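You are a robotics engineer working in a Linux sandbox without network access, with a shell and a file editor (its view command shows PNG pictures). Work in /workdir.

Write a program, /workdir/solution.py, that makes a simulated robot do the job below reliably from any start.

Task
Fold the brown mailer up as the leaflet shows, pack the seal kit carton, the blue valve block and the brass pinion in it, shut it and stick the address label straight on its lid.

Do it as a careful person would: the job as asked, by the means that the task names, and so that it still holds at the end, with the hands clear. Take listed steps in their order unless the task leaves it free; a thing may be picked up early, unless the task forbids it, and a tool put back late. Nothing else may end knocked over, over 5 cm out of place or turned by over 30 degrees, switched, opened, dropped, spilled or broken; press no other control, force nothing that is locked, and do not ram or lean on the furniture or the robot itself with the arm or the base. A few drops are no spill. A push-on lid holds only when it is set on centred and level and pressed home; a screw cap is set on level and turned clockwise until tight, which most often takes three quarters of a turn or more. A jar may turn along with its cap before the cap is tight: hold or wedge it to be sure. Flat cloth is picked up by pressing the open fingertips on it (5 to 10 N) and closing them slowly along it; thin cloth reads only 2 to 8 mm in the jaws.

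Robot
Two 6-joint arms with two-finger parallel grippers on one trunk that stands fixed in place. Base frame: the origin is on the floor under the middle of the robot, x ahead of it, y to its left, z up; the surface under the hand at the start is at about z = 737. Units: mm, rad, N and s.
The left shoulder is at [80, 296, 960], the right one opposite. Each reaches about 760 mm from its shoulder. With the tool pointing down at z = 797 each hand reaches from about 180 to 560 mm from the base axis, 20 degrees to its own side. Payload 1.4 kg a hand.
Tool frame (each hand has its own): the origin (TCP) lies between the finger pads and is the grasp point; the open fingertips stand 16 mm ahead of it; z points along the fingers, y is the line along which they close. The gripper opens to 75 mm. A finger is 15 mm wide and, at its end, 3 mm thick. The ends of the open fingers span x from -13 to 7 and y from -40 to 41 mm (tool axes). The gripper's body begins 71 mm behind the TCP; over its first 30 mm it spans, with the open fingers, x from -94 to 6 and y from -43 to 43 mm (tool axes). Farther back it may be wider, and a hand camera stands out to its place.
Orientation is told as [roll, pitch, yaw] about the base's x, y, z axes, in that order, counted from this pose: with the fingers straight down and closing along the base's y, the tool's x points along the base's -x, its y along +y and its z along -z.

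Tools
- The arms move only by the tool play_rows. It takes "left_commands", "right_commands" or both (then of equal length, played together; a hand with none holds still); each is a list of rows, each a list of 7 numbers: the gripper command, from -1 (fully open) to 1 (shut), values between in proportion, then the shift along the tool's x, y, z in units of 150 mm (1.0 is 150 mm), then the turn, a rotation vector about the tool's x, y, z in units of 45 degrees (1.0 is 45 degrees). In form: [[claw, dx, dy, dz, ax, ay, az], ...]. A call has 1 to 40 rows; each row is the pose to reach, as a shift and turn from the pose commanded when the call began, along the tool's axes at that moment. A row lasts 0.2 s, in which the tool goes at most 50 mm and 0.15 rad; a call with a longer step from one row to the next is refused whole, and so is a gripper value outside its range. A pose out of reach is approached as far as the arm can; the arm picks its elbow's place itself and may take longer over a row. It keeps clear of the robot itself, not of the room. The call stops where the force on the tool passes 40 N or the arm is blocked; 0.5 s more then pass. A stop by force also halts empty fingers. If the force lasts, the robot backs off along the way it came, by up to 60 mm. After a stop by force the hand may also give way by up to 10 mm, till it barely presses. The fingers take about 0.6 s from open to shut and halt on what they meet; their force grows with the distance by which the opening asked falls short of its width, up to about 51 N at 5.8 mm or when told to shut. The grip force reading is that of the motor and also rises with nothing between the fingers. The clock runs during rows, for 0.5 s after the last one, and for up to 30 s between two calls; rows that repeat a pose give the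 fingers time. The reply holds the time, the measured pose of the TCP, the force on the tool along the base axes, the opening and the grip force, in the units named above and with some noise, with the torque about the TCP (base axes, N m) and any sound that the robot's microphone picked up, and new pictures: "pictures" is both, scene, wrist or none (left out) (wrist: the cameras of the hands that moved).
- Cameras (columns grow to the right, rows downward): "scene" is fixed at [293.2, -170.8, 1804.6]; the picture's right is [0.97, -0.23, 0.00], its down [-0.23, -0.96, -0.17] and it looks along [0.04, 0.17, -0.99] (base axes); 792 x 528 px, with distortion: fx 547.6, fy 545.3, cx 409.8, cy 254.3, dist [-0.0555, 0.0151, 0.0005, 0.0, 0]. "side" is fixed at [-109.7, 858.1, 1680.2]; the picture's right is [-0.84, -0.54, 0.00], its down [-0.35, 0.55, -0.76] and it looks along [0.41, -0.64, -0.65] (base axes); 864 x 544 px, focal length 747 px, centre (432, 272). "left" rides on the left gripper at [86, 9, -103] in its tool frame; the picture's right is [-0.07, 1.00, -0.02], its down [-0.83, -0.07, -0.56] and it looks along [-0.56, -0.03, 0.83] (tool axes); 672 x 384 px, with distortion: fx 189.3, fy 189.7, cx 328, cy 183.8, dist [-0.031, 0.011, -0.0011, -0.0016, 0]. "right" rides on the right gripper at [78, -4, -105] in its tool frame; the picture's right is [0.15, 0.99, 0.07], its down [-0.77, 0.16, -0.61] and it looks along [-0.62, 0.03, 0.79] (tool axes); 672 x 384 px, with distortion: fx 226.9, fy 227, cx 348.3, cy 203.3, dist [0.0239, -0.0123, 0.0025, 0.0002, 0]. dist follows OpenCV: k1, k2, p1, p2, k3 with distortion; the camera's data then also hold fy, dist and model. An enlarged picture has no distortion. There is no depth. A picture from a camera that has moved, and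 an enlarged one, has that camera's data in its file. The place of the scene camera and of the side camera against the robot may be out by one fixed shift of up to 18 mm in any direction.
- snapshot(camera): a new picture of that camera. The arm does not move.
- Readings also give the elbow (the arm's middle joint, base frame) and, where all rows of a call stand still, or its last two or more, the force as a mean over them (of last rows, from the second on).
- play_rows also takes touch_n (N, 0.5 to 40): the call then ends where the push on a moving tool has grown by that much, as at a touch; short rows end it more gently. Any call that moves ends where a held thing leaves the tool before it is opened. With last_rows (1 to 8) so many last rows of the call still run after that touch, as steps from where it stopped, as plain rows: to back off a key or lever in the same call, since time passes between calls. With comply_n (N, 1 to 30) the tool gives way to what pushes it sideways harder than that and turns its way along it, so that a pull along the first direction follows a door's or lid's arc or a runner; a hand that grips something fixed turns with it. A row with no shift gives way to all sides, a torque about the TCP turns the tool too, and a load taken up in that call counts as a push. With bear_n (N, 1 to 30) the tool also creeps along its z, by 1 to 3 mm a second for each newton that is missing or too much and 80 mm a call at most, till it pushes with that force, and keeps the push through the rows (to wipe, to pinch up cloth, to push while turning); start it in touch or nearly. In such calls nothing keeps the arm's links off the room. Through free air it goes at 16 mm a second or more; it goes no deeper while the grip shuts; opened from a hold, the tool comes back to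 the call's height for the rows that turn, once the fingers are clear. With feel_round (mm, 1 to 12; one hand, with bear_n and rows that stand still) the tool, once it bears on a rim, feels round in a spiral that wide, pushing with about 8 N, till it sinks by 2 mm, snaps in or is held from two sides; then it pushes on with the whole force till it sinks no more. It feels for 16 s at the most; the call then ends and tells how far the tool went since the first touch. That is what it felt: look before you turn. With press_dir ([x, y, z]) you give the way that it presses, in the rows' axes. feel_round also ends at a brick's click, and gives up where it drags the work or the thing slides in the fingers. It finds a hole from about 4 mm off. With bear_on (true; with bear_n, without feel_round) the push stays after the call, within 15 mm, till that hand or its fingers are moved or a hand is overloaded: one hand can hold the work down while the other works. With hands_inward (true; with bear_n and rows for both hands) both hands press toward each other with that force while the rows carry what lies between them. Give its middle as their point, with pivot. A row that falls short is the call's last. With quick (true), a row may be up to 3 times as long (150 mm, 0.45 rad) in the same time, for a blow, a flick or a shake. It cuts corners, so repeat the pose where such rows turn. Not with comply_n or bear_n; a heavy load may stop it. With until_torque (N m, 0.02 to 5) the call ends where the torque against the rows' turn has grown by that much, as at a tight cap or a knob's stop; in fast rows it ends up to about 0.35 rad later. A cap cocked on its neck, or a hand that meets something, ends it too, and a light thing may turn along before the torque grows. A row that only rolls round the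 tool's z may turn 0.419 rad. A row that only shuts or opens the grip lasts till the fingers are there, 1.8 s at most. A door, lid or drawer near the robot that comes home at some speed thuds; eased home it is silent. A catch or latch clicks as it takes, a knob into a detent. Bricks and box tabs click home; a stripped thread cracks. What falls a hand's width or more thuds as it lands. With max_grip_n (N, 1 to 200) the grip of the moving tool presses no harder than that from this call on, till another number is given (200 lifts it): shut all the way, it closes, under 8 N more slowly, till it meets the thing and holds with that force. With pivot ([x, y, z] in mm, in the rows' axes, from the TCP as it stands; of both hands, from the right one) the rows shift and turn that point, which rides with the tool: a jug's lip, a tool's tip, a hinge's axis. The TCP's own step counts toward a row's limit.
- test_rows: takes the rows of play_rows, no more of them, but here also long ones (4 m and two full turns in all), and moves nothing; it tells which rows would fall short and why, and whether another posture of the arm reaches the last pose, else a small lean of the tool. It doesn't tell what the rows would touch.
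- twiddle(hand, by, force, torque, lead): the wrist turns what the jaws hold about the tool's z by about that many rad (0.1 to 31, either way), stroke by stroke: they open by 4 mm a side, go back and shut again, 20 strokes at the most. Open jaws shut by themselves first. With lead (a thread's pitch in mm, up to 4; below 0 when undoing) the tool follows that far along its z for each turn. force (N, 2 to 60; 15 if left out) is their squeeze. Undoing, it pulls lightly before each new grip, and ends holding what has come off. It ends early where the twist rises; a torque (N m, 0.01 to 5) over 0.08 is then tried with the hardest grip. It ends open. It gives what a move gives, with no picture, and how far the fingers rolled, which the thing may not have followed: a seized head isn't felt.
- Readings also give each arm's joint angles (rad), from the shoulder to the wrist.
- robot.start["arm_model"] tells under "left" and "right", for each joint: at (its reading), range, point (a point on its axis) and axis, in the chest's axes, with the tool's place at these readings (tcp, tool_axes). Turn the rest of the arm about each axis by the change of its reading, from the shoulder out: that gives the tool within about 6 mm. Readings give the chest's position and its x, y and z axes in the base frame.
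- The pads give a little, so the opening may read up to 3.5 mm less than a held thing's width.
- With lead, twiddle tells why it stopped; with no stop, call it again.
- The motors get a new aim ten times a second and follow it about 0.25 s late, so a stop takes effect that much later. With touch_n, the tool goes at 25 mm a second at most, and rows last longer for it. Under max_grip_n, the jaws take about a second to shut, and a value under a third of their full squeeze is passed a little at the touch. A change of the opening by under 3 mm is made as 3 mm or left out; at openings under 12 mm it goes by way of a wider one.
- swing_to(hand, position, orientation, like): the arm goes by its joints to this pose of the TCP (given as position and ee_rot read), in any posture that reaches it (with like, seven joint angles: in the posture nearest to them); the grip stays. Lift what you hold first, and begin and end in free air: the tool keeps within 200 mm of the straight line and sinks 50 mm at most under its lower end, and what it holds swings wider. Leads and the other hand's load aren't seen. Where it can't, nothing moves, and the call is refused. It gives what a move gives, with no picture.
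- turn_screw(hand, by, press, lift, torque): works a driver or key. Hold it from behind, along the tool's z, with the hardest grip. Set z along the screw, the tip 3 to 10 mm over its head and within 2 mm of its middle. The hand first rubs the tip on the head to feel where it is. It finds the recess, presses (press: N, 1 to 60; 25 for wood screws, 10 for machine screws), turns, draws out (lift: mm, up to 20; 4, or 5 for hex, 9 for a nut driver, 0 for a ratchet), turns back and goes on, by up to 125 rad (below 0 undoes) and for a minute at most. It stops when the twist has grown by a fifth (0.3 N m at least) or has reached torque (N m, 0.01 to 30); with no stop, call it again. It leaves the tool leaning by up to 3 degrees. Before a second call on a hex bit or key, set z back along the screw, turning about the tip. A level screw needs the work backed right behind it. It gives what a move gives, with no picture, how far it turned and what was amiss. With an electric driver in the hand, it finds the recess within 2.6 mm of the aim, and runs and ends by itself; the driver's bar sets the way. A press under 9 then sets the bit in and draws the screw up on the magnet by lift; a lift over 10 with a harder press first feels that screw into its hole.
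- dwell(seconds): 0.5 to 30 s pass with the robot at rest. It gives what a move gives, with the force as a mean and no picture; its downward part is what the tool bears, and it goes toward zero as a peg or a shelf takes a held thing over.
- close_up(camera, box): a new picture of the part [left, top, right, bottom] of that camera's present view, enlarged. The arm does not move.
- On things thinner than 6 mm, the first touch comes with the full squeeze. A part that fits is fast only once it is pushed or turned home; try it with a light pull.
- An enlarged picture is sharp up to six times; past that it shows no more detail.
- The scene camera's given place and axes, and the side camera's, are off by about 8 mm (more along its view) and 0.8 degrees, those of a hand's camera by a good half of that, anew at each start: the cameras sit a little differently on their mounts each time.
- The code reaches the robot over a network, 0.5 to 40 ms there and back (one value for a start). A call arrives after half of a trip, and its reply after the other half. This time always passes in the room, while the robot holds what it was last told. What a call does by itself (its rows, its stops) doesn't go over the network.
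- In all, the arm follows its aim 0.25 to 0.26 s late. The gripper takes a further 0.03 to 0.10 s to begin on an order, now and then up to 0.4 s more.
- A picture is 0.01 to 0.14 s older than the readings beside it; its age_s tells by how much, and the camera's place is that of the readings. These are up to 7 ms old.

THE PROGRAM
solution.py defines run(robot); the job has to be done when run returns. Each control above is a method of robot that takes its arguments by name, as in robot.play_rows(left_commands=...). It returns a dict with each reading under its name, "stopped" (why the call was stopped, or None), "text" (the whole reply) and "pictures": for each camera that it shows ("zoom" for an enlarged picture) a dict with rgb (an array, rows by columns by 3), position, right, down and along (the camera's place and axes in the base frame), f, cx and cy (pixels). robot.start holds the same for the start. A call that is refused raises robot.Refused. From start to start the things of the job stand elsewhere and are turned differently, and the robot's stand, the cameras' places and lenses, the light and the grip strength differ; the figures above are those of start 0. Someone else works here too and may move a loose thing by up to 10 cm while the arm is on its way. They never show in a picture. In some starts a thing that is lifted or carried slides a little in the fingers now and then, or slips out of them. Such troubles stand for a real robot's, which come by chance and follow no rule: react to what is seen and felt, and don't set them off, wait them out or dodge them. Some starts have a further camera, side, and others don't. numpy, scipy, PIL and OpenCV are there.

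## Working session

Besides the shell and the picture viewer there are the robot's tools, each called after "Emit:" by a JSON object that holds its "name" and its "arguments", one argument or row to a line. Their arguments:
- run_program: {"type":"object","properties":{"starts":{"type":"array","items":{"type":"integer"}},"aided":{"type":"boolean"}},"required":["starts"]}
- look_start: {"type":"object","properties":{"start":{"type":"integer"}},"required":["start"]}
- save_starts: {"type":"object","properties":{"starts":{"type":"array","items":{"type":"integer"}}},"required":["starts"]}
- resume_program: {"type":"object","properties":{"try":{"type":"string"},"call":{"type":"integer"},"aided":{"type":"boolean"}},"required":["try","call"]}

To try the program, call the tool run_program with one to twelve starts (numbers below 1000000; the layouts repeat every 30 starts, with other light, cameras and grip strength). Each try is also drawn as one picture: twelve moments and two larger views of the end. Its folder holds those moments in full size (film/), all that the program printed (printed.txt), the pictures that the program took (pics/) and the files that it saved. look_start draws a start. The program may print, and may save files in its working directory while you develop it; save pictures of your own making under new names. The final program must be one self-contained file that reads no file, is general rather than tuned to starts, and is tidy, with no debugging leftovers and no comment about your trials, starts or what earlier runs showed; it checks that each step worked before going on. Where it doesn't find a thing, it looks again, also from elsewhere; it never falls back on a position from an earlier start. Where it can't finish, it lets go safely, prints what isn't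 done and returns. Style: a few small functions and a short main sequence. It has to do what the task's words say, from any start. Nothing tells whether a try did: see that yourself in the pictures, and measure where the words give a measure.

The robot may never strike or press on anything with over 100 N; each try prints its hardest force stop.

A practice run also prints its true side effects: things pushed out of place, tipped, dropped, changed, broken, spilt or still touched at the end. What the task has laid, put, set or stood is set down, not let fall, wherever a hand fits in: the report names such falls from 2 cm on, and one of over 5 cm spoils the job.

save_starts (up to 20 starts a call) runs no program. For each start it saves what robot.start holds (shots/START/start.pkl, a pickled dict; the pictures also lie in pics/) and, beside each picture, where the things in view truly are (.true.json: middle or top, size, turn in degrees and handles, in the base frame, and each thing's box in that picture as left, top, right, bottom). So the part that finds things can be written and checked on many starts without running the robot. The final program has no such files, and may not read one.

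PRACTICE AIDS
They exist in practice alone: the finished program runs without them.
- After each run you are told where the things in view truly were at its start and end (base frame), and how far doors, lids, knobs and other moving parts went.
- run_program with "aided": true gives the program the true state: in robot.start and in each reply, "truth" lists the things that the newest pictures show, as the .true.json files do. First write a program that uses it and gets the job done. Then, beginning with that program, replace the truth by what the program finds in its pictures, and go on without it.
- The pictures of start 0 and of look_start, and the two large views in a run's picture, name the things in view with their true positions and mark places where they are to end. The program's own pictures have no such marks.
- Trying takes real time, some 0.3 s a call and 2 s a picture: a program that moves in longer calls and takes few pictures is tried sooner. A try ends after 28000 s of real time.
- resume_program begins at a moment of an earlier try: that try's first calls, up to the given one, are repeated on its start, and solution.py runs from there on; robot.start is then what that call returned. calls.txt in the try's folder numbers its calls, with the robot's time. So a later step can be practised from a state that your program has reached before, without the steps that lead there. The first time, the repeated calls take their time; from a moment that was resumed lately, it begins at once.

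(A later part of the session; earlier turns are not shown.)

```bash
cd /workdir && sed -n 620,1150p solution.py
```

```text
    def __init__(self, robot):
        super().__init__(robot)
        self.box, self.label, self.parts, self.plan = Mailer(380, 0, 740, 0), Label(0, 0, 0, 0), {}, {}
        self.scene_error, self.blocks, self.free_top, self.busy, self.doubted = np.zeros(6), BODY, None, "left", 0 * X

    def view(self, hand):
        reply = self.robot.snapshot(camera=hand.side)
        return View(reply["pictures"][hand.side], hand.error, hand)

    def overview(self, middle=None, radius=None):
        """The scene camera's picture: all of it, or enlarged around a place."""
        if middle is None:
            return View(self.robot.snapshot(camera="scene")["pictures"]["scene"], self.scene_error)
        whole = View(self.robot.start["pictures"]["scene"], self.scene_error)
        ring = whole.pixels(middle + radius * CIRCLE)
        part = np.clip([ring.min(0), ring.max(0)], 0, whole.light.shape[::-1]).astype(int)
        return View(self.robot.close_up(camera="scene", box=part.ravel().tolist())["pictures"]["zoom"], self.scene_error)

    def locate(self, hands_free=True):
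        """Sees where the mailer has got to and how its creases stand; free hands get out of the view. Returns the picture."""
        for span, share in (0, 0.55), (300, 0.55), (600, 0.42):
            box = deepcopy(self.box)
            if span and hands_free:
                self.park()
            if span:
                turns = box.pose[3] + np.arange(-60, 61, 12)
                box.pose[:] = np.append(*spot(self.overview(), box.pattern(), box.pose[:3], span, span, turns)[1:])
            view = self.overview(box(60, 0, 0), 340)
            count = align([view], box, [(box.pose, (20, 20, 0, 6))] + [(angle, 8) for angle in box.fold.values() if angle % 90])
            if count > share * len(silhouette(box.faces(), view.camera()[0], 0)[0]):
                self.box = box
                return view
        raise Failed("the mailer is not to be seen as it should be")

    def check_folds(self):
        """Sees to it that no card shows any more where the folded panels lay."""
        view, points = self.locate(), self.box(ground(100 * X, 480, 520, 5).reshape(-1, 3))
        brown = sample(view.brown, view.pixels(points)[None])[0]
        card = [covered(self.box.faces(), view.camera()[0], points + 8 * way) for way in CIRCLE[::3]]
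        bare = covered(Mailer(*self.box.pose).faces(), self.box(1e4 * Z), points) & ~np.any(card, 0) & (self.inland(points) > 10)
        limit = (np.nanpercentile(brown[np.all(card, 0)], 75) + np.nanmedian(brown[~np.any(card, 0)])) / 2
        self.expect(25 * (brown[bare] > limit).sum() < 1500, "a flap has not stayed folded")

    def pale(self, field):
        """The points of a field over the shut lid where no brown card shows."""
        view = self.overview(self.box(0, 0, 75), 200)
        brown = sample(view.brown, view.pixels(self.box(field)))
        return field[ndimage.binary_opening(brown < np.percentile(brown, 85) - 0.25, iterations=3)]

    def free_end(self, hand):
        """How far the label, which slopes down over the lid, stands out of the fingers, and how far to their left.
        Where it does not show against the lid, it is taken to sit as it was gripped."""
        tips, slope = self.box.local(hand.at), spin(39 * Y)
        patch = (self.pale(tips + ground(59 * X, 68, 150, 1) @ slope.T) - tips) @ slope
        shows = 1800 < len(patch) < 4100 and patch[:, 0].max() < 90 and abs(patch[:, 1].mean()) < 9
        return (patch[:, 0].max(), patch[:, 1].mean()) if shows else Label.free_end

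    def inland(self, points):
        """How far points are from the table's edge and from whatever stands on it for good."""
        return ndimage.map_coordinates(self.free_top, np.moveaxis(points - TABLE[0, 0], -1, 0)[:2] / 5, order=1, cval=-99)

    def easiest(self, hand, choices, path, enough=12, blocks=None):
        """Returns the first choice whose path(choice) leaves the hand enough room, or else the best one; and that room."""
        rooms = []
        for choice in choices:
            rooms.append(hand.room_along(path(choice), blocks or self.blocks))
            if rooms[-1] > enough:
                break
        return choices[np.argmax(rooms)], max(rooms)

    def work(self, hand, *waypoints, **options):
        """Plays waypoints given in the mailer's axes. If the other hand holds it down, that one braces against the push."""
        steps, other = {hand: hand.steps(self.box.placed(hand.sign, *w) for w in waypoints)}, self.other(hand)
        self.busy = hand.side
        if other.push[2] < -5:
            steps[other] = [(other.p, other.R, other.gap, other.push * Z - 0.65 * force * LEVEL) for *_, force in steps[hand]]
        self.play(steps, **options)

    def other(self, hand):
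        return self.right if hand is self.left else self.left

    def above(self, hand, p):
        """A place over p that is higher than the things on the table, and easier to reach."""
        return p + max(0, self.box.pose[2] + 130 - p[2]) * (Z + (vec(330, 300 * hand.sign, 0) - p) * LEVEL / 700)

    def travel(self, hand, p, R):
        start, end = self.above(hand, hand.p), self.above(hand, p)
        if start[2] > hand.p[2] + 5:
            self.go(hand, to(start))
        self.swing(hand, end, R)
        if end[2] > p[2] + 5:
            self.go(hand, to(p))

    def reach(self, hand, p, R):
        self.travel(hand, *self.box.placed(hand.sign, p, R)[:2])

    def where(self, hand):
        return self.box.local(hand.at) * (1, hand.sign, 1)

    def meets(self, hand):
        """Whether something stands against the hand's push."""
        return hand.force @ unit(hand.push) > 1.6

    def clicks(self):
        return self.heard.count("click")

    def holds(self, hand, least, most):
        return least < hand.width < most

    def pinches(self, hand, least, most, what):
        self.expect(self.holds(hand, least, most), f"the fingers are {hand.width:.0f} mm apart on {what}")
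        hand.pinching = True

    def park(self, *hands):
        for hand in hands or self.hands:
            if not hand.parked:
                self.travel(hand, *hand.rest)

    def withdraw(self, hand):
        """Lets go of whatever the hand has, a part only after setting it down, and backs out."""
        if hand.gap == 0 and hand.width > 20:
            with suppress(Failed):
                self.go(hand, to(hand.at * LEVEL + (self.box.pose[2] + 3) * Z), touch_n=10)
        with suppress(Failed):
            self.go(hand, to(hand.at, hand.axes), to(gap=min(hand.width + 14, 75), wait=0.6), to(hand.at - 45 * hand.axes[:, 2], speed=60))
        with suppress(Failed):
            self.go(hand, to(self.above(hand, hand.p) + 10 * hand.sign * Y), max_grip_n=200)

    def retreat(self):
        """Takes both hands away, the one that holds the work last."""
        for hand in sorted(self.hands, key=lambda hand: hand.side != self.busy):
            if not hand.parked:
                self.withdraw(hand)
        self.park()

    def expect(self, condition, complaint):
        if not condition:
            raise Failed(complaint)


class Rehearsal(Bench):
    """Goes through a step in thought only, and notes the hands' poses from where the mailer lies at first."""

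    def __init__(self, bench, box):
        super().__init__(bench.robot)
        self.box, self.origin, self.label, self.blocks, self.poses = deepcopy(box), box(0, 0, 0), bench.label, bench.blocks, {}
        for hand, real in zip(self.hands, bench.hands):
            hand.error, hand.p, hand.R = real.error, *box.placed(hand.sign, *BESIDE)[:2]

    def play(self, steps, **options):
        for hand in steps:
            for hand.p, hand.R, hand.gap, hand.push in steps[hand]:
                hand.reading = hand.aim_for(hand.p, hand.R, 0 * X)
                for p, R in (hand.p, hand.R), hand.aim_for(hand.p, hand.R, hand.push):
                    roughly = hand.sign, *p // 12, *R.ravel() // 0.15, hand.gap // 15
                    self.poses[roughly] = hand.sign, p - self.origin, R, hand.gap

    def swing(self, hand, p, R):
        self.play({hand: [(p, R, hand.gap, 0 * X)]})

    def locate(self):
        pass

    def meets(self, hand):
        return True

    def clicks(self):
        return 2

    def free_end(self, hand):
        return Label.free_end

    def holds(self, hand, least, most):
        return True

    def expect(self, condition, complaint):
        pass


# ---------------------------------------------------------------- finding the things

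LOOKS = [((0, 60, 120), -Z, Y - X), ((40, 190, 50), (0, -0.1, -1), -X), ((0, 120, 60), (0, -1.2, -1), -X),
         ((60, 60, 50), (0.6, -0.3, -1), -X), ((20, 40, 50), (0.6, -0.4, -1), Y), ((-90, 70, 50), -Z, Y),
         ((-60, 200, 100), -Z, Y - X)]


def corners_of(bench, name):
    (place, heading), (height, _, faces) = bench.parts[name], PATTERNS[name]
    return place + np.vstack([faces[0][0], faces[0][0] + height * Z]) @ spin(heading * Z).T


def neighbours(bench, name):
    return [corners_of(bench, other) for other in bench.parts if other != name]


def seek(bench, name):
    """Looks for a thing all over the table; if need be right beside the other things, and with the hands' cameras.
    Returns its place and heading."""
    bench.park()
    depth, known = (760, neighbours(bench, name) + [corners for corners, _ in bench.box.faces()]) if name in PARTS else (650, [])
    wanted = PATTERNS.get(name) or bench.box.pattern(), vec(780 - depth / 2, 80, bench.box.pose[2]), depth, 1420
    view = bench.overview()
    found = [spot(view, *wanted)]
    if known and found[0][0] < 0.5:
        found.append(spot(view.blot_out(known), *wanted))
    for hand, x, y in (bench.left, 390, 340), (bench.left, 280, 520), (bench.right, 390, -380):
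        if max(score for score, *_ in found) < 0.42:
            bench.swing(hand, vec(x, y, 950), DOWN)
            found.append(spot(bench.view(hand).blot_out(known), *wanted))
            bench.park(hand)
    score, place, heading = max(found, key=lambda f: f[0])
    bench.expect(score > 0.32, f"the {name} is not to be seen")
    return place, heading


def calibrate(bench, around):
    """Learns where the hands and the cameras truly are, from pictures of the flat blank taken around a given pose."""
    views = {hand: [] for hand in bench.hands}
    for hand in bench.hands:
        bench.go(hand, to(gap=75))
        for p, pointing, camera_side in LOOKS:
            p, R = around.placed(hand.sign, p, attitude(pointing, camera_side))[:2]
            if room(bench.blocks, hand.sign, *hand.aim_for(p, R, 0 * X), 75) > 6:
                with suppress(Failed):
                    bench.travel(hand, p, R)
                    views[hand].append(bench.view(hand))
        bench.park(hand)
    everything = sum(views.values(), [bench.overview(bench.box(90, 0, 0), 330)])
    if not bench.scene_error.any():
        bench.scene_error[:3] = rough_shift(everything[1:], bench.box)
        bench.box.pose[:3] += bench.scene_error[:3]
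    unknowns = [(bench.box.pose, (30, 30, 10, 5)), (bench.scene_error, SCENE_SPREAD)] + [(hand.error, ARM_SPREAD) for hand in views]
    count = align(everything, bench.box, unknowns, 40, [match_fingertips(v) for v in views.values()])
    if count < 200 * len(everything):
        for error, _ in unknowns[1:]:
            error[:] = 0
        raise Failed("the cameras do not agree on where the mailer lies")


def map_table(bench):
    """The bare top is what has the table's smoothly changing colour and hangs together with the mailer's place."""
    view, grid = bench.overview(), TABLE + bench.box.pose[2] * Z
    rgb, colour, (x, y, _) = sample(view.rgb, view.pixels(grid)), table_colour(view, grid), np.moveaxis(grid / 500, -1, 0)
    terms = np.dstack([x ** 0, x, y, x * x, x * y, y * y])
    for limit in 0.5, 0.4, 0.35:
        top = contrast(rgb, colour)[..., 3] < limit
        colour = (terms @ np.linalg.lstsq(terms[top], rgb[top], rcond=None)[0]).clip(0)
    shade = (contrast(rgb, 0.85 * colour)[..., 3] < 0.35) & (grid @ X > bench.box.pose[0] + 100)  # nearer, it may be the floor
    card = covered(bench.box.faces(), bench.box(1e4 * Z), grid.reshape(-1, 3)).reshape(top.shape)
    parts = [np.linalg.norm(grid - place, axis=-1) < 55 for place, _ in bench.parts.values()]
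    top = ndimage.median_filter(top, 5) | ndimage.binary_dilation(card, iterations=2) | np.any(parts, axis=0)
    top |= ndimage.binary_erosion(shade | ndimage.binary_dilation(card, iterations=3), iterations=2)
    cores = ndimage.label(ndimage.distance_transform_edt(top) > 10)[0]
    top = ndimage.distance_transform_edt(cores != np.median(cores[card & (cores > 0)])) <= 10
    top |= card | ndimage.binary_closing(top, iterations=4)
    bench.free_top = 5 * (ndimage.distance_transform_edt(top) - ndimage.distance_transform_edt(~top))


def fit_label(view, label):
    """Fits the label's outline to a picture, from several headings."""
    tries = [Label(*label.pose + (0, 0, 0, turn)) for turn in (0, -12, 12, -24, 24)]
    label.pose = max(tries, key=lambda each: align([view], each, [(each.pose, (8, 8, 0, 5))], 14)).pose


def find_label(bench):
    place, heading = seek(bench, "label")
    label = bench.label
    label.pose[:] = *place + 75 * Z, heading
    fit_label(bench.overview(label.pose[:3], 160), label)
    bench.blocks = [*BODY, (label.pose[:3] + 23 * toward(X, Y, label.pose[3]) - 75 * Z, label.pose[3], (71, 60, 75))]


def find_parts(bench):
    for name in PARTS:
        bench.parts[name] = seek(bench, name)


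def survey(bench):
    place, heading = seek(bench, "mailer")
    bench.box = Mailer(*place, heading)
    calibrate(bench, Mailer(380, 0, 820, 0))
    find_label(bench)
    for _ in range(2):
        if label_grip(bench, (-1, 1))[1] < 5:
            nudge_feeder(bench)
    bench.label.camera_side = label_grip(bench, (-1, 1))[0][1]
    find_parts(bench)
    map_table(bench)


# ---------------------------------------------------------------- making room

NEAREST = 290  # how near to the robot the hands can still work on the mailer


def apart(a, b):
    """How far poses of the mailer are from each other, in mm at its flaps."""
    return np.sqrt((a - b) ** 2 @ vec(1, 1, 0, 9))


class Need:
    """The space that one way of doing a step takes around the mailer, and the place chosen for it."""

    def __init__(self, bench, box, action):
        rehearsal = Rehearsal(bench, box)
        action(rehearsal)
        self.action, self.fold, self.poses = action, rehearsal.box.fold, list(rehearsal.poses.values())
        grid = box(ground(100 * X, 480, 480, 60).reshape(-1, 3))
        self.outline = box.local(np.vstack([rim(box)[0], grid[covered(box.faces(), box(1e4 * Z), grid)]])) * LEVEL
        halfway = Mailer(0, 0, 0, 0)
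        halfway.fold = {name: (box.fold[name] + self.fold[name]) / 2 for name in PANELS}
        self.raised = np.array([60 * Z] + [p for corners, _ in halfway.faces() for p in corners if p[2] > 25])  # flat card fits under the chest
        self.place = None

    def room(self, bench, places):
        R = np.array([spin(heading * Z) for heading in places[:, 3]])
        least = np.minimum(self.spare(bench, places) / 2, outside(places[:, None, :3] + self.raised @ R.swapaxes(1, 2), *CHEST))
        for sign, p, axes, gap in self.poses:
            fit = least > -15
            least[fit] = np.minimum(least[fit], room(bench.blocks, sign, places[fit, :3] + R[fit] @ p, R[fit] @ axes, gap))
        return least

    def spare(self, bench, places):
        """How far the outline stays from what is in its way. It may hang over the table's near edge."""
        spokes = np.array([self.outline @ spin(heading * Z).T for heading in places[:, 3]])
        edge, overhang = places[:, None, :3] + spokes, (0.3 + abs(self.outline @ Y) / 500) * (67 - spokes @ X).clip(0)
        return np.minimum((bench.inland(edge) + overhang).min(1), outside(edge, *bench.blocks[-1]))

    def route(self, bench, start):
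        """Poses from `start` to the chosen place, each moved aside as far as the outline needs, but not under the robot's chest."""
        aside = np.array([(x, y, 0, 0) for x in range(-120, 41, 8) for y in range(-80, 81, 16)])
        poses = np.linspace(start, self.place, int(apart(start, self.place) / 20) + 3)[1:]
        poses[:, 2] = start[2]
        for pose in poses[:-1]:
            moves = aside[pose[0] + aside[:, 0] >= min(start[0], NEAREST)]
            pose += moves[(self.spare(bench, pose + moves).clip(None, 6) - np.linalg.norm(moves, axis=1) / 3).argmax()]
        return poses


def make_plan(bench):
    """Chooses how each step is done and where the mailer lies for it, so that the hands have room and it is seldom moved."""
    z, options = bench.box.pose[2], {}
    places = np.array([(x, y, z, h) for x in range(NEAREST, 451, 10) for y in range(-100, 221, 20) for h in range(-40, 36, 5)])
    box, cost = Mailer(390, 0, z, 0), apart(places, bench.box.pose) / 100

    def trips(place):
        return apart(places, place) / 40 + 2 * (places != place).any(1)

    for name, (_, _, ways) in STEPS.items():
        needs = [Need(bench, box, way) for way in ways]
        rooms = np.array([need.room(bench, places) for need in needs])
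        cost = [(trips(place) + cost).min() for place in places] + 10 * np.exp(-rooms.max(0) / 3) + (apart(places, box.pose) / 180) ** 2
        options[name], box.fold = (needs, rooms, cost), needs[0].fold
    best = cost.argmin()
    for name, (needs, rooms, cost) in reversed(options.items()):
        best = (trips(places[best]) + cost).argmin()
        bench.plan = {name: needs[rooms[:, best].clip(None, 10).argmax()], **bench.plan}
        bench.plan[name].place = places[best]


def make_room(bench, name):
    """Slides the mailer to the place chosen for a step, unless it lies well enough."""
    need, slide = bench.plan[name], STEPS[name][0]
    for slack in 2, 2, 2.5, 3, 4, 6:
        here, there = need.room(bench, np.array([bench.box.pose, need.place]))
        if apart(bench.box.pose, need.place) < (32 if here > min(there - slack, 5) else 2.5 * slack):
            return
        bench.park()
        slide(bench, [pose for pose in need.route(bench, bench.box.pose) if abs(pose[3] - bench.box.pose[3]) < 42])
        bench.locate()
    raise Failed("the mailer does not slide to where there is room")


def drag(bench, route, grip=vec(10, 140, 3)):
    """Presses a fingertip of each hand on the mailer and slides it along. The fingers go a quarter farther, as they creep on the card."""
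    box, heading = bench.box, (bench.box.pose[3] + route[-1][3]) / 2
    stops = [box] + [Mailer(*box.pose + 1.25 * (pose - box.pose)) for pose in route]
    askew = spin(-heading * Z) * (0.87, 0.87, 1) if abs(heading) > 32 else np.eye(3)

    def stroke(choice):
        p, R = choice
        return [to(box(p + 40 * Z), R, 0), *landing(box(p), 8),
                *(to(b(p), force=3 * unit(b(p) - a(p)) - 8 * Z, speed=300) for a, b in zip(stops, stops[1:]))]

    strokes = {}
    for hand in bench.hands:
        p = askew @ (grip * (1, hand.sign, 1))
        out = unit((box(p) - shoulder(hand.sign)) * LEVEL)
        choices = [(p + ahead * X, attitude(k * out - Z - 0.2 * hand.sign * Y, side))
                   for ahead in (0, 35) for side in (-X, hand.sign * np.cross(Z, out)) for k in (0, 0.3, 0.6)]
        strokes[hand] = stroke(bench.easiest(hand, choices, stroke)[0])
        bench.travel(hand, *strokes[hand][0][:2])
    bench.move({hand: path[:4] for hand, path in strokes.items()})
    bench.move({hand: path[4:] for hand, path in strokes.items()})
    for _ in range(2):
        bench.move({hand: [to(hand.p + (path[-1][0] - hand.at).clip(-8, 8) * LEVEL, force=None)] for hand, path in strokes.items()})
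    bench.move({hand: [to(hand.at, force=-8 * Z), to(), to(hand.at + 20 * Z)] for hand in strokes})
    box.pose[:] = route[-1]
    bench.retreat()


# ---------------------------------------------------------------- folding

# Where and how a wall is pinched, and how far apart the fingers may then be.
FRONT_WALL = vec(-67, 60, 46), attitude((0, -0.45, -1), Y), (0.8, 5)
SIDE_WALL = vec(28, 105, 22), leaning(39, 0), (6, 13)


def finger(R, gap, side):
    """From the middle between the fingertips to the one on this side."""
    return R[:, 1] * np.sign(R[:, 1] @ side) * gap / 2


def hold_down(bench, hand, x, y, R=attitude((0, -0.6, -1), Y), gap=60):
    p = vec(x, y, 3)
    bench.reach(hand, p + 95 * Z, R)
    bench.work(hand, to(p + 30 * Z, R, gap), *landing(p, 18))


def hold_wall(bench, hand, wall, force=0):
    p, R, widths = wall
    bench.reach(hand, (p - 60 * R[:, 2]) * LEVEL + 128 * Z, R)
    bench.work(hand, to(gap=40), to(p, speed=80), to(gap=0, wait=0.6), to(force=-force * Z))
    bench.pinches(hand, *widths, "a wall")


def leave(bench, hand, *waypoints):
    """Takes a hand out of the scene camera's way along these waypoints, or else as best it can."""
    try:
        bench.work(hand, *waypoints, to(*BESIDE))
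    except Failed:
        bench.withdraw(hand)
        bench.park(hand)


def let_go(bench, hand, gap=None):
    p, back = bench.where(hand), -hand.R[:, 2] @ bench.box.R * (1, hand.sign, 1)
    leave(bench, hand, to(p), to(gap=gap, wait=0.4), to(p + 50 * back + 50 * Z))


def lift_edge(bench, hand, crease, out, length, R, angle, gap=70, stiff=True):
    """Presses one finger's pad against the cut edge of a flap that lies flat and carries it up round its crease.
    A stiff flap can be felt on the finger then."""
    pivot = crease - finger(R, gap, out)
    beside = pivot + (length + 8) * out
    bench.reach(hand, beside + 45 * Z, R)
    for down in 3, 5, 2:
        bench.work(hand, to(beside + 45 * Z, R, gap), *landing(beside, 6))
        level = (bench.where(hand) - beside) * Z
        bench.work(hand, to(pivot + length * out + level, force=-7 * out - down * Z, speed=30))
        radius = np.clip((bench.where(hand) - pivot) @ out, length - 12, length)
        bench.work(hand, *(to(pivot + radius * toward(out, Z, a), force=-(7 if stiff else 5) * toward(out, Z, a - 20), speed=80)
                           for a in np.arange(angle, 5, -12)[::-1]))
        if bench.meets(hand) or not stiff:
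            break


def ear_grip(end, wall, ear, slant, along=44, out=38):
    """The pose for pinching an ear at the front (-1) or back (1) end, with its wall and itself folded that far."""
    up, inward = toward(end * X, Z, wall), toward(Z, -end * X, wall)
    way = toward(Y, inward, ear)
    return vec(66.5 * end, 105, 1.5) + along * up + out * way, attitude(-toward(way, up, slant), -end * up)


def raise_front(bench, side):
    hand = getattr(bench, side)
    hold_down(bench, bench.other(hand), -25, 55)
    lift_edge(bench, hand, vec(-95, 105, 0), Y, 61.6, leaning(0, 6), 48)
    bench.work(hand, to(bench.where(hand)), to((-100, 165, 50)))
    R = ear_grip(-1, 0, 38, 4)[1]
    bench.work(hand, to((-110, 179, 46), R, 44), to((-110, 146, 23), speed=60), to(*ear_grip(-1, 0, 36, 4), speed=40), to(gap=0, wait=0.6))
    bench.pinches(hand, 0.8, 5, "the front ear")
    bench.work(hand, *(to(*ear_grip(-1, a, 43, 4)) for a in (10, 20, 30)), to(wait=1))
    bench.work(hand, to(*ear_grip(-1, 16, 38, 4)), to(gap=24, wait=0.4), to(*ear_grip(-1, 16, 38, 4, out=85)))
    R = attitude((0, -0.3, -1), -X)
    bench.work(hand, to((-110, 155, 60), R, 0), *landing(vec(-112, 156, 3), 4), to(force=-4 * Z, wait=3))
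    leave(bench, hand, to((-110, 156, 90)))
    let_go(bench, bench.other(hand))
    bench.box.folded(14, "front")


def bend_over(bench, hand, y):
    crease, R, angle, holder = vec(-66.5, y, 0), attitude((0.1, -0.2, -1), Y), bench.box.fold["front"][0], bench.other(hand)
    hold_down(bench, holder, 25, 37 - y, attitude((0, -0.8, -1), -X), 0)
    bench.work(holder, to(bench.where(holder) - 4 * X, force=-17 * Z))
    if angle < 45:
        lift_edge(bench, hand, crease, -X, 69, R, 60, gap=50)
    else:
        wall = crease + 56 * toward(-X, Z, angle - 5)
        bench.reach(hand, wall + (-30, 80, 50), R)
        bench.work(hand, to(wall + 40 * Z, gap=50), to(wall, speed=80))
    R, pivot = attitude((0.12, -0.6, -1), Y), crease - finger(R, 20, -X) + 8 * Y
    for a, f in (80, 4), (95, 6), (110, 6.5), (125, 6), (140, 5), (152, 4), (156, 9), (158, 14):
        holder.push = np.interp(a, (80, 125), (-17, -11)) * Z
        bench.work(hand, to(pivot + 53 * toward(-X, Z, a) + 3 * Z, R, 20, force=f * toward(Z, X, a), speed=20))
    bench.work(hand, to(force=2 * toward(Z, X, 158), wait=3))
    leave(bench, hand, *(to(pivot + 58 * toward(-X, Z, a)) for a in (130, 105, 80)), to(pivot + (-10, 0, 130)))
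    let_go(bench, holder)
    bench.box.folded(85, "front")


def bend_front(bench, side, y):
    """Bends the front wall over till it stays upright, or its ears would stand too high for the side walls."""
    for _ in range(3):
        if bench.box.fold["front"] < 82.5:
            bend_over(bench, getattr(bench, side), y)
            bench.locate()


def fold_front_ear(bench, side):
    """The fingers come along the outside of the wall, as the ear may stand bent back.
    Then one swings it in and squeezes it toward the wall, which the other one backs."""
    hand = getattr(bench, side)
    R, hinge, other = FRONT_WALL[1], vec(-67, 105, 46), bench.other(hand)
    hold_wall(bench, other, FRONT_WALL, 15)

    def straddle(angle, behind):
        inner = 38 * toward(Y, X, angle) - 3 * toward(X, -Y, angle)
        return to(hinge + (inner[0] - behind) / 2 * X + inner[1] * Y, R, max(inner[0] + behind, 0), speed=60)

    bench.reach(hand, hinge + (-26, 40, 80), R)
    bench.work(hand, to(hinge + (-26, -20, 55), gap=0, wait=0.4), to(hinge + (-26, -20, 0), speed=70), to(hinge + (-26, 40, 0), speed=70))
    for a, b in (20, 14), (50, 14), (75, 14), (95, 14), (120, 10), (145, 4), (160, 2):
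        bench.work(hand, straddle(a, b))
    bench.expect(bench.where(hand)[1] < 89, "the ear is on the wrong side of the wall")
    leave(bench, hand, to(wait=2), straddle(130, 8), straddle(100, 12), straddle(75, 12), to(hinge + (12, 15, 80)))
    let_go(bench, other, 30)
    bench.box.folded(85, side + " front ear")
```

```bash
cd /workdir && sed -n 1150,1712p solution.py
```

```text
def fold_back_ear(bench, side):
    hand, crease, R = getattr(bench, side), vec(90, 105, 0), leaning(4, 11)
    hold_down(bench, bench.other(hand), 30, 55)
    lift_edge(bench, hand, crease, Y, 61.6, leaning(1, 6), 60)
    for a in (85, 110, 130, 148, 160):
        bench.work(hand, to(crease - finger(R, 28, Y) + 46 * toward(Y, Z, a) + 3 * Z, R, gap=28, force=1.5 * toward(Z, -Y, a), speed=70))
    leave(bench, hand, to(wait=2), *(to(crease - finger(R, 28, Y) + 48 * toward(Y, Z, a)) for a in (135, 110, 80)), to(crease + 130 * Z))
    let_go(bench, bench.other(hand))
    bench.box.folded(85, side + " back ear")


def raise_back(bench, ahead):
    """The hands swing the back wall up by its ears, one after the other; the right one keeps hold.
    While both have hold and the lid is off the table, they slide the mailer ahead by so many mm."""
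    for hand, first, last, slant in (bench.left, 0, 46, -5), (bench.right, 46, 91, 45):
        p, R = ear_grip(1, first, 88, slant, 38, 38)
        bench.reach(hand, p + 50 * Z, attitude((0.2, 0, -1), -X))
        bench.work(hand, to(p + 45 * Z, R, 36), to(p, speed=80), to(gap=0, wait=0.6), to(force=-6 * Z))
        bench.pinches(hand, 0.8, 5, "the back ear")
        if first:
            bench.box.pose[:3] = bench.box(ahead * X)
            bench.move({each: [to(), to(each.p + ahead * bench.box.R[:, 0], speed=60), to(force=-6 * Z)] for each in bench.hands})
            let_go(bench, bench.left, 30)
        bench.work(hand, *(to(*ear_grip(1, wall, 88, slant, 38, 38), force=-6 * Z) for wall in np.linspace(first, last, 5)))
    bench.box.folded(88, "back")


def rock(bench, hand, degrees):
    """Turns a hand that holds the box about the floor's back corner on its side: about x that tips the box, about y its back wall."""
    corner, turn = bench.box(66.5, 110 * hand.sign, 0), spin(bench.box.R @ (degrees * (hand.sign, 1, 1)))
    bench.go(hand, to(corner + turn @ (hand.p - corner), turn @ hand.R, force=hand.push * Z))


def roll_side(bench, hand):
    """The outer finger brings the flap up and over the ears; then it backs the wall while the inner one rolls it in."""
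    def astride(inner, outer):
        (y, z), (wide, rise) = np.add(inner, outer) / 2, np.subtract(outer, inner)
        return to((25, y, z), leaning(36, np.degrees(np.arctan2(-rise, wide))), np.hypot(wide, rise), -2.5 * Z, 60)

    foot, ridge, R = vec(0, 108.3, 0), vec(10, 104, 74), leaning(32, 17)
    rock(bench, bench.other(hand), -6 * X)
    lift_edge(bench, hand, foot, Y, 150, leaning(3, 18), 32, 50, stiff=False)
    rock(bench, bench.other(hand), 6 * X)
    bench.work(hand, *(to(foot + r * toward(Y, Z, a) - finger(R, 50, Y), R) for r, a in ((130, 38), (127, 52), (124, 70), (124, 86))),
               *(to(ridge + 46 * toward(Y, Z, a) - finger(R, gap, Y), R, gap, 2.5 * toward(Z, -Y, a), 60)
                 for a, gap in ((110, 50), (135, 50), (160, 50), (175, 50), (175, 0))))
    tips = [((75, 103), (76, 103)), ((78, 105), (152, 96)), ((75, 102), (138, 62)), ((58, 94), (106, 62)),
            ((52, 74), (106, 58)), ((56, 52), (108, 48)), ((68, 36), (110, 36)), ((83, 22), (111, 22))]
    for first in 0, -1, -2, -2:
        for pair in tips[first:]:
            bench.work(hand, astride(*pair))
        bench.work(hand, to((28, 105, max(32, bench.where(hand)[2] + 7)), leaning(39, 0), 0, wait=0.6))
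        if bench.holds(hand, -1, 13):
            break


def press_tabs(bench, hand):
    """Leans the palm on the ridge of the rolled wall, which the fingers keep shut, till both tabs click.
    If they don't, the back wall is eased to and fro, as it may be in the way."""
    p, hand.contact = vec(28, 105, 20), vec(8, 0, -82)
    for force, ease in (22, 0), (28, 4), (28, 4), (28, -10), (32, 2):
        if bench.holds(hand, 6, 13):
            with suppress(Failed):
                bench.work(hand, to(gap=14), to(p, leaning(39, 0), 0, wait=0.6), *(to(force=-f * Z) for f in (2, 4, 7, 11, 16)),
                           to(force=-force * Z, wait=0.6), to(force=-12 * Z), max_grip_n=5)
            bench.work(hand, to(p), max_grip_n=200)
        if bench.clicks() > 1:
            break
        bench.work(hand, to(p + 12 * Z, wait=0.6))
        rock(bench, bench.other(hand), ease * Y)
    hand.contact = 0 * X


def finish_side(bench, hand):
    bench.heard = ""
    for _ in range(4):
        roll_side(bench, hand)
        if bench.holds(hand, 6, 13):
            press_tabs(bench, hand)
        if bench.clicks():
            break
        let_go(bench, hand, 30)
    bench.expect(bench.clicks(), "the tabs have not clicked home")
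    for each in bench.other(hand), hand:
        let_go(bench, each, 30)
    bench.box.folded(90, *(f"{hand.side} {panel}" for panel in ("outer", "top", "inner", "front ear", "back ear")))
    bench.box.folded(88, "front")
    bench.box.folded(0.1, "lid")


def first_side(bench, ahead):
    raise_back(bench, ahead)
    finish_side(bench, bench.left)


def second_side(bench):
    hold_wall(bench, bench.left, SIDE_WALL, 10)
    finish_side(bench, bench.right)


def shift(bench, route):
    """Slides the mailer along by a wall that stands."""
    wall, hands = (SIDE_WALL, [bench.left]) if bench.box.fold["left outer"] else (FRONT_WALL, bench.hands)
    paths = {hand: [Mailer(*pose).placed(hand.sign, *to(*wall[:2], 0, speed=80)) for pose in (bench.box.pose, *route)] for hand in hands}
    hand = max(hands, key=lambda hand: hand.room_along(paths[hand], bench.blocks))
    hold_wall(bench, hand, wall)
    bench.box.pose[:] = route[-1]
    bench.go(hand, *paths[hand])
    bench.settle(hand)
    let_go(bench, hand, 30)


# ---------------------------------------------------------------- the parts

# Width between the jaws, grip force, and the y and heading of the part's place in the box.
PARTS = {"carton": (46, 8, -44, 0), "block": (32, 25, 49, 0), "pinion": (35, 25, 6, -80)}
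LEAN, HANDY = 30, vec(420, 400, 0)


def crowded(bench, name, tips):
    """Whether another part lies where a fingertip would come down beside this one."""
    return any(cv2.pointPolygonTest(cv2.convexHull(np.float32(corners[:, :2])), tip[:2], True) > -4
               for corners in neighbours(bench, name) for tip in tips)


def best_grip(bench, name, leans, blocks, onward=()):
    """The hand's axes for taking a part and going on along some waypoints, and the room that they leave it."""
    place, heading = bench.parts[name]
    turns = range(0, 360, 30 if name == "pinion" else 180)
    grips = [spin((heading + turn) * Z) @ leaning(lean, 0) for lean in leans for turn in turns]
    grips = [R for R in grips if not crowded(bench, name, place + np.outer((-1, 1), R[:, 1]) * (PARTS[name][0] / 2 + 16))]
    if not grips:
        return None, 0
    return bench.easiest(bench.left, grips, lambda R: [to(bench.above(bench.left, place + 70 * Z), R, 75), to(place + 70 * Z), to(place), *onward], 25, bench.blocks + blocks)


def way_in(box, name):
    """Low waypoints from a part's place to the box's left side."""
    return [to(box(30, 330, 30)), to(box(0, 250, 30), box.R @ spin(PARTS[name][3] * Z) @ leaning(LEAN, 0))]


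def packing_grip(bench, name, box):
    return best_grip(bench, name, [LEAN], upright(box), way_in(box, name))


def upright(box):
    """The blocks that the tray and its raised lid take."""
    return [(box(0, 0, 0), box.pose[3], (70, 110, 76)), (box(106, 0, 0), box.pose[3], (40, 160, 275))]


def holds(bench, name):
    return bench.holds(bench.left, PARTS[name][0] - 9, PARTS[name][0] + 9)


def pick(bench, name, R):
    """Looks at a part from close by and, if it still lies as it did, takes it. Tells whether the hand has it.
    Where the close look leaves a doubt, it is taken only once it has been sought anew and found in the same place."""
    hand, (place, heading), (width, force, *_) = bench.left, bench.parts[name], PARTS[name]
    bench.travel(hand, place + 70 * Z, R)
    bench.go(hand, to(place + 42 * Z, gap=75))
    view = bench.view(hand)
    score, now, turn = spot(view, PATTERNS[name], place, 40, 40)
    turn = 0 if name == "pinion" else (turn - heading + 90) % 180 - 90
    if score < 0.05 + (np.linalg.norm(now - place) + abs(turn)) / 100:
        last, bench.doubted, now, turn = bench.doubted, place, place, 0
        if np.linalg.norm(place - last) > 6:
            return False
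    place = (place + now) / 2
    bench.go(hand, to(place + 30 * Z, spin(turn * Z) @ R, width + 28), to(place + Z, speed=60))
    bench.go(hand, to(gap=0, wait=1), max_grip_n=force)
    if holds(bench, name):
        bench.go(hand, to(place + 30 * Z, speed=80))
    if not holds(bench, name):
        release(bench)
    return hand.gap == 0


def release(bench):
    hand = bench.left
    bench.go(hand, to(gap=min(hand.width + 9, 75), wait=1), to(hand.p + 25 * Z, speed=60))
    bench.go(hand, to(hand.p + 85 * Z), max_grip_n=200)


def distance_to(points, places):
    return cKDTree(np.vstack(points)[:, :2]).query(places[..., :2])[0]


def clearance(bench, places):
    """How far places are from wherever the mailer will come; it may pass more closely than it may lie."""
    lying, passing, pose = [], [], bench.box.pose
    for need in bench.plan.values():
        *between, last = (Mailer(*p)(need.outline) for p in need.route(bench, pose))
        lying, passing, pose = lying + [last], passing + between, need.place
    return np.minimum(distance_to(lying, places), distance_to(passing, places) + 30)


def clear_way(bench, name):
    """Where a fingertip can come down behind a part, and a shift from there: square to a side of the part,
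    toward where it is handy, well within the table and off the other things."""
    place, heading = bench.parts[name]
    others = [bench.box(next(iter(bench.plan.values())).outline)] + [corners.mean(0) for corners in neighbours(bench, name)]

    def behind(way):
        return place + unit(way) * (((corners_of(bench, name) - place) @ unit(way)).min() - 11)

    def merit(way):
        points = place + np.outer((0.3, 0.55, 0.8, 1), way)
        free = distance_to(others, points).clip(0, 85) + 6 * bench.inland(points).clip(None, 70)
        return free @ (1, 1, 1, 3) / 6 - (place + way - HANDY) ** 2 @ LEVEL / 1500 - 60 * crowded(bench, name, [behind(way)])

    angles = range(0, 360, 10) if name == "pinion" else heading + np.add.outer((0, 90, 180, 270), (-8, 0, 8)).ravel()
    way = max((far * toward(X, Y, angle) for angle in angles for far in (60, 85, 110, 140)), key=merit)
    return behind(way), way


def draw_in(bench, name, blocks):
    """Hooks a fingertip behind a part that is too far off to be grasped, or too near the robot's chest or another part, and draws it away."""
    hand, place, (behind, way) = bench.left, bench.parts[name][0], clear_way(bench, name)
    out = unit((place - shoulder(1)) * LEVEL) if outside([place], *CHEST) > 110 else -X
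    choices = [attitude(toward(-Z, out, lean), np.cross(Z, out)) for lean in range(5, 66, 5)]
    for share in 1, 0.8, 0.5:
        hook = place + share * (behind - place) + 8 * Z + 4 * out
        R, spare = bench.easiest(hand, choices, lambda R: [to(hook + 35 * Z, R, 0), to(hook), to(hook + way)], 15, bench.blocks + blocks)
        if spare > 3:
            break
    bench.expect(spare > -8, f"the {name} lies out of reach")
    bench.travel(hand, hook + 75 * Z - 70 * R[:, 2] * LEVEL, R)
    bench.go(hand, to(hook + 35 * Z, gap=0), *landing(hook, 3.5))
    bench.go(hand, to(hook + way, force=-3.5 * Z, speed=60))
    bench.withdraw(hand)


def free_place(bench, name, blocks):
    """Where the part in the hand can be put out of the way and within easy reach, and the hand's axes there."""
    hand, places = bench.left, ground(vec(380, 420, bench.box.pose[2]), 440, 640, 10).reshape(-1, 3)
    others = [corners.mean(0) for corners in neighbours(bench, name)] + [shoulder(1)]
    turns = np.array([spin(turn * Z) for turn in np.degrees(np.arctan2(*(places - shoulder(1)).T[1::-1]))])
    R, packing = turns @ spin(np.degrees(np.arctan2(*hand.R[:2, 1])) * Z) @ hand.R, turns @ leaning(LEAN, 0)
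    free = np.min([clearance(bench, places), bench.inland(places) + 15, distance_to(others, places) - 5,
                   *(8 * room(bench.blocks + blocks, 1, places + up * Z, axes, 75) for up in (0, 110) for axes in (R, packing))], axis=0)
    best = (free.clip(None, 85) - np.linalg.norm((places - HANDY) * LEVEL, axis=1) / 8).argmax()
    return places[best], R[best]


def set_aside(bench, name, blocks):
    """Moves a part to a free place within easy reach."""
    R, spare = best_grip(bench, name, (LEAN, 15, 0, 40, -12), blocks)
    if spare < 4:
        draw_in(bench, name, blocks)
    elif pick(bench, name, R):
        place, R = free_place(bench, name, blocks)
        bench.go(bench.left, to(place + 30 * Z, R), to(place, speed=60))
        release(bench)


def clear_parts(bench):
    """Sees to it that the parts lie out of the mailer's way, and can be picked up once it stands."""
    tries = 5 * list(PARTS)
    while True:
        free = clearance(bench, np.array([place for place, _ in bench.parts.values()]))
        amiss = [name for name, spare in zip(bench.parts, free) if name in tries
                 and (spare < 68 or packing_grip(bench, name, Mailer(*bench.plan["pack the " + name].place))[1] < 6)]
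        if not amiss:
            break
        name = min(amiss, key=lambda name: np.linalg.norm(bench.parts[name][0] - shoulder(1)))
        tries.remove(name)
        set_aside(bench, name, [])
        bench.parts[name] = seek(bench, name)


def fetch(bench, name):
    """Picks a part up and brings it beside the box."""
    bench.park(bench.right)
    for _ in range(8):
        R, spare = packing_grip(bench, name, bench.box)
        if spare < 1:
            bench.park()
            set_aside(bench, name, upright(bench.box))
        elif pick(bench, name, R):
            bench.go(bench.left, *way_in(bench.box, name))
            if holds(bench, name):
                return
            release(bench)
        bench.parts[name] = seek(bench, name)
    raise Failed(f"the {name} could not be picked up")


def lies_outside(bench, name):
    with suppress(Failed):
        return outside(seek(bench, name)[:1], *upright(bench.box)[0]) > 0


def stow(bench, name):
    hand, (_, _, y, heading) = bench.left, PARTS[name]
    bench.work(hand, to((0, 180, 100), spin(heading * Z) @ leaning(LEAN, 0)), to((0, y, 100)), to((0, y, 35), speed=100))
    short = bench.settle(hand) @ bench.box.R * LEVEL
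    bench.work(hand, to(short + (0, y, 2), speed=50))
    arrived = holds(bench, name)
    release(bench)
    leave(bench, hand, to((0, 170, 125)))
    bench.expect(arrived or not lies_outside(bench, name), f"the {name} slipped out of the fingers")
    bench.parts.pop(name, None)


# ---------------------------------------------------------------- shutting

HINGE, TUCK_GRIP = vec(67.5, 0, 74.5), vec(0, 62, 150)
SIDEWAYS, AWAY = attitude((0, -1, -0.75), Z), attitude((0.3, -1, -0.75), Z - X)


def on_lid(angle, p, R=SIDEWAYS, gap=None, force=0 * X, speed=70, wait=0):
    """A waypoint that is given from the hinge of the upright lid, and tips with the lid by `angle`."""
    turn = spin(-angle * Y)
    return to(HINGE + turn @ p, turn @ R, gap, force, speed, wait)


def hold_tuck(bench, hand):
    p = TUCK_GRIP
    bench.reach(hand, *on_lid(0, p + (0, 90, 60), AWAY)[:2])
    bench.work(hand, to(gap=50), on_lid(0, p + (0, 30, 20), AWAY), on_lid(0, p, spin(-8 * Y) @ SIDEWAYS), on_lid(10, p, gap=0, wait=0.6),
               to(force=-10 * Z))


def fold_wing(bench, hand):
    """Swings a wing right round onto the lid, and keeps the two pinched together."""
    def straddle(angle, radius, behind, force):
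        ahead, y, _ = radius * toward(Y, X, angle) - 3 * toward(X, -Y, angle)
        return on_lid(10, vec((behind - ahead) / 2, 97 + y, 88), SIDEWAYS, max(ahead + behind, 0), force * toward(-X, -Y, angle))

    bench.reach(hand, *on_lid(10, vec(20, 220, 130), AWAY)[:2])
    bench.work(hand, to(gap=0), on_lid(10, vec(20, 147, 88)))
    for step in (20, 48, 14, 2.5), (50, 48, 14, 3), (75, 48, 14, 3), (95, 46, 14, 3), (120, 44, 10, 2), (145, 42, 4, 1), (165, 38, 2, 0):
        bench.work(hand, straddle(*step))
    bench.work(hand, on_lid(10, vec(-2, 61, 88), gap=0, wait=0.6), to(force=-10 * Z))


def crease_tuck(bench):
    """The left hand, which has the tuck flap, bends it while the right one holds the lid."""
    for angle in 25, 50, 76, 76, 55, 35:
        turn = spin(-angle * Y)
        bench.work(bench.left, on_lid(10, 129 * Z + turn @ (TUCK_GRIP - 129 * Z), turn @ SIDEWAYS))


def leave_lid(bench, hand):
    p = bench.where(hand)
    bench.work(hand, to(p), to(gap=18, wait=0.4), to(p + (0, 55, 10), speed=50), to((30, 230, 200), AWAY))


def tuck_in(bench):
    """The right hand bends the tuck flap round while the left one holds the lid; together they bring it in behind the front wall."""
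    holder, hand = bench.left, bench.right

    def pushing(lid, tuck, force):
        along, normal = toward(Z, -X, lid + tuck), toward(-X, -Z, lid + tuck)
        R = attitude((np.interp(lid + tuck, (90, 170), (0.1, 0.6)), -0.6, -1), Y)
        return to(HINGE + 129 * toward(Z, -X, lid) + 52 * along - 3 * normal - 24 * Y, R, 0, force * normal, 70)

    def both(lid, tuck, force):
        push = pushing(lid, tuck, force)
        hold = on_lid(lid - 4, vec(-2, 61, 88), force=-push[3] * X - np.interp(lid, (20, 50), (8, 2)) * Z)
        bench.move({hand: [bench.box.placed(hand.sign, *push)], holder: [bench.box.placed(holder.sign, *hold)]})

    p, R = pushing(24, 10, 0)[:2]
    bench.work(holder, on_lid(28, vec(-2, 61, 88), force=-6 * Z))
    bench.reach(hand, p + (0, 120, 20), R)
    bench.work(hand, pushing(24, 10, 0))
    for tuck, force in (25, 0), (40, 1), (55, 2.5), (70, 4), (85, 5), (100, 6), (112, 6):
        both(32, tuck, force)
    bench.expect(np.linalg.norm(hand.p - hand.at) < 25 and bench.meets(hand), "the finger has slipped off the tuck flap")
    for lid in 44, 54, 60, 66:
        both(lid, 112, 5)
    both(66, 85, 0)


def press_shut(bench):
    """The right hand takes the lid over from the left one, which slips out, and presses it home."""
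    def top(lid):
        return HINGE + 108 * toward(Z, -X, lid) + 2 * Z

    hand, holder, R = bench.right, bench.left, attitude((0.2, -0.5, -1), Y)
    bench.work(hand, to(top(62) + (-55, 0, 20)), to(top(62) + (-20, 0, 40), R), to(top(62) + 15 * Z), to(top(70), force=-5 * Z, speed=50))
    bench.go(holder, to(gap=12, wait=0.4), to(R=spin(6 * bench.box.R[:, 1]) @ holder.R))
    for x, y, gap in (-6, 61, 14), (-8, 80, 20), (-10, 100, 24), (-10, 140, 26):
        bench.work(holder, on_lid(66, vec(x, y, 88), spin((10 + y / 10) * Y) @ SIDEWAYS, gap, speed=40))
    bench.work(holder, to((30, 230, 200), AWAY))
    for lid, force in (70, 3), (78, 4), (86, 5), (90, 8), (90, 15), (90, 20):
        bench.work(hand, to(top(lid), force=-force * Z, speed=40))
    bench.work(hand, to(bench.where(hand)), to(bench.where(hand) + 20 * Z), to((0, 200, 170), wait=2))


def shut_lid(bench):
    hold_tuck(bench, bench.left)
    fold_wing(bench, bench.right)
    crease_tuck(bench)
    leave_lid(bench, bench.left)
    fold_wing(bench, bench.left)
    leave_lid(bench, bench.right)
    tuck_in(bench)
    press_shut(bench)
    bench.box.folded(90, "front", "back", "lid", "tuck", "left wing", "right wing")


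# ---------------------------------------------------------------- the label

OFF_MIDDLE = 19  # how far to the right of the lid's middle the leaflet shows the label


def peeling(label, pitch, side):
    """The near finger bends the overhanging end of the label up against the far one; then the hand peels it off."""
    way = toward(X, Y, label.pose[3])
    R, wide = attitude(toward(way, -Z, pitch), side * np.cross(Z, way)), min(20 / np.cos(np.radians(pitch)), 75)

    def lifting(angle, reach, gap, wait=0):
        return to(label.pose[:3] - 14 * way + reach * toward(-way, Z, angle) - 10 * R[:, 2] / R[2, 2] + finger(R, gap, way), R, gap, speed=15, wait=wait)

    start, shut = lifting(0, 45, wide), lifting(40, 34, 0, 1)
    off = shut[0] + 78 * (way + toward(-way, Z, pitch))
    return [to(start[0] - 20 * R[:, 2] + 65 * Z, R, wide), to(start[0] - 20 * R[:, 2], speed=70, wait=0.4), start,
            lifting(0, 32, wide), lifting(18, 31, wide), lifting(36, 31, wide, 0.4), shut,
            to(off, speed=22), to(off - 25 * R[:, 2] + 25 * Z, speed=30)]


def label_grip(bench, sides):
    """The pitch of the hand that takes the label and the side that its camera is on; and the room that they leave it."""
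    grips = [(pitch, side) for side in sides for pitch in (45, 50, 55, 40, 60, 65, 35, 70)]
    return bench.easiest(bench.right, grips, lambda grip: peeling(bench.label, *grip), 7, BODY)


def nudge_feeder(bench):
    """Eases the feeder off and round by a corner, so that a hand fits in between the label and the robot."""
    hand, axes, side = bench.right, spin(bench.label.pose[3] * Z), -np.copysign(1, bench.label.pose[3])
    face, way = bench.label.pose[:3] + axes @ (-27, 50 * side, -28), axes[:, 0]
    bench.go(hand, to(gap=0))
    bench.travel(hand, face - 10 * way + 60 * Z, axes @ attitude((0.15, 0, -1), -side * Y))
    bench.go(hand, to(face - 10 * way, speed=50), to(face + 15 * way, speed=30))
    while (hand.at - face) @ way < 18 and hand.push @ way < 22:
        bench.go(hand, to(force=max(hand.push @ way + 1, 6) * way))
    bench.go(hand, to(face - 3 * way), to(face - 3 * way + 60 * Z))
    find_label(bench)


def on_feeder(view, label):
    """The label is lighter than the table, and the bare feeder darker."""
    face = ground(10 * X, 60, 50, 3) @ spin(label.pose[3] * Z).T + label.pose[:3]
    table = table_colour(view, ground(label.pose[:3] - 75 * Z, 400, 400, 10))
    return np.nanmedian(sample(view.light, view.pixels(face))) > 0.85 * table.mean()


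def peel_label(bench):
    find_label(bench)
    hand, label = bench.right, bench.label
    bench.expect(on_feeder(bench.overview(), label), "there is no label on the feeder")
    path = peeling(label, *label_grip(bench, [label.camera_side])[0])
    bench.travel(hand, *path[0][:2])
    bench.go(hand, *path[:3])
    short = bench.settle(hand)
    bench.go(hand, *((p + short, *rest) for p, *rest in path[3:]))
    bench.expect(not on_feeder(bench.view(hand), label), "the label has stayed on the feeder")


def stick_label(bench):
    hand, presser, far = bench.right, bench.left, vec(46, OFF_MIDDLE, 75)
    R = attitude(toward(X, -Z, 30), Y * bench.label.camera_side * hand.sign)
    bench.reach(hand, far + (-60, 0, 90), R)
    bench.work(hand, to(far + 81 * toward(-X, Z, 47) + 8 * Z, speed=50))
    short = bench.settle(hand) @ bench.box.R * (1, hand.sign, 1)
    length, aside = bench.free_end(hand)
    for a, slack in (47, 0), (30, 0), (15, -1), (4, -2):
        bench.work(hand, to(far + short - hand.sign * aside * Y + (length + slack) * toward(-X, Z, a), speed=30))
    R = attitude((0, -0.6, -1), Y)
    bench.reach(presser, vec(25, 45, 170), R)
    bench.work(presser, to((25, -OFF_MIDDLE, 100), gap=0), *landing(vec(25, -OFF_MIDDLE, 75), 6))
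    bench.go(hand, to(hand.p + finger(hand.R, 16, Z), gap=16, wait=0.6))
    for _ in range(3):
        bench.go(hand, to(hand.p - 15 * bench.box.R[:, 0], speed=20))
    bench.go(hand, to(hand.p + 40 * Z))
    bench.park(hand)
    let_go(bench, presser)


def rub_label(bench):
    hand = bench.left
    bench.reach(hand, vec(43, -10, 128), attitude((0, -0.6, -1), Y))
    for x in 43, 27, 11, -5, -21, -37:
        bench.work(hand, to(gap=0), *landing(vec(x, -OFF_MIDDLE, 74), 6), to(force=-6 * Z), to((x, -OFF_MIDDLE, 84)))
    leave(bench, hand, to((0, 50, 130)))


def check_label(bench):
    """Measures the pale patch on the lid."""
    bench.park()
    bench.locate()
    middle, size, turn = cv2.minAreaRect(bench.pale(ground(75 * Z, 124, 170, 1))[:, :2].astype("f"))
    bench.expect(np.allclose(sorted(size), (64, 96), atol=10), "the whole label is not to be seen on the lid")
    bench.expect(abs((turn + 45) % 90 - 45) < 6 and np.hypot(middle[0], middle[1] + OFF_MIDDLE) < 15, "the label is askew or out of place")


# ---------------------------------------------------------------- the job

SIDES = "right", "left"

# For each step: how the mailer is slid to its place, what is fetched for it, and the ways of doing it.
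STEPS = {
    "raise the front wall": (drag, None, [partial(raise_front, side=side) for side in SIDES]),
    "bend the front wall": (drag, None, [partial(bend_front, side=side, y=y) for y in (42, 80) for side in SIDES]),
    **{f"fold the {side} front ear": (shift, None, [partial(fold_front_ear, side=side)]) for side in SIDES[::-1]},
    **{f"fold the {side} back ear": (shift, None, [partial(fold_back_ear, side=side)]) for side in SIDES},
    "roll the left wall": (shift, None, [partial(first_side, ahead=ahead) for ahead in (0, 30, 60)]),
    "roll the right wall": (shift, None, [second_side]),
    **{"pack the " + name: (shift, partial(fetch, name=name), [partial(stow, name=name)]) for name in PARTS},
    "shut the lid": (shift, None, [shut_lid]),
    "stick the label on": (partial(drag, grip=vec(0, 85, 75)), peel_label, [stick_label]),
    "rub the label down": (partial(drag, grip=vec(0, 85, 75)), None, [rub_label])}


def lay_out(bench):
    """Brings the flat blank to its first place, and has a closer look at it and at the parts there."""
    clear_parts(bench)
    bench.park()
    bench.locate()
    make_room(bench, next(iter(STEPS)))
    calibrate(bench, bench.box)
    find_parts(bench)
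    clear_parts(bench)


def carry_out(bench, name):
    get = STEPS[name][1]
    bench.locate()
    make_room(bench, name)
    if get:
        get(bench)
        with suppress(Failed):  # the loaded arm may hide the mailer
            bench.locate(hands_free=False)
    bench.plan[name].action(bench)
    bench.check_folds()
    del bench.plan[name]


def persist(bench, step):
    """Does a step. If it fails, the hands back off and it is begun anew from how the mailer lies then."""
    before = deepcopy(bench.box.fold)
    for _ in range(2):
        with suppress(Failed):
            return step(bench)
        bench.retreat()
        bench.box.fold = deepcopy(before)
    step(bench)


def run(robot):
    bench = Bench(robot)
    job = {"find the things": survey, "plan the work": make_plan, "lay the blank out": lay_out,
           **{name: partial(carry_out, name=name) for name in STEPS}, "check the label": check_label}
    try:
        for name in list(job):
            persist(bench, job[name])
            del job[name]
    except Exception as trouble:
        print(f"Stopped: {trouble}. Not done: {', '.join(job)}.")
        with suppress(Failed):
            bench.retreat()
```

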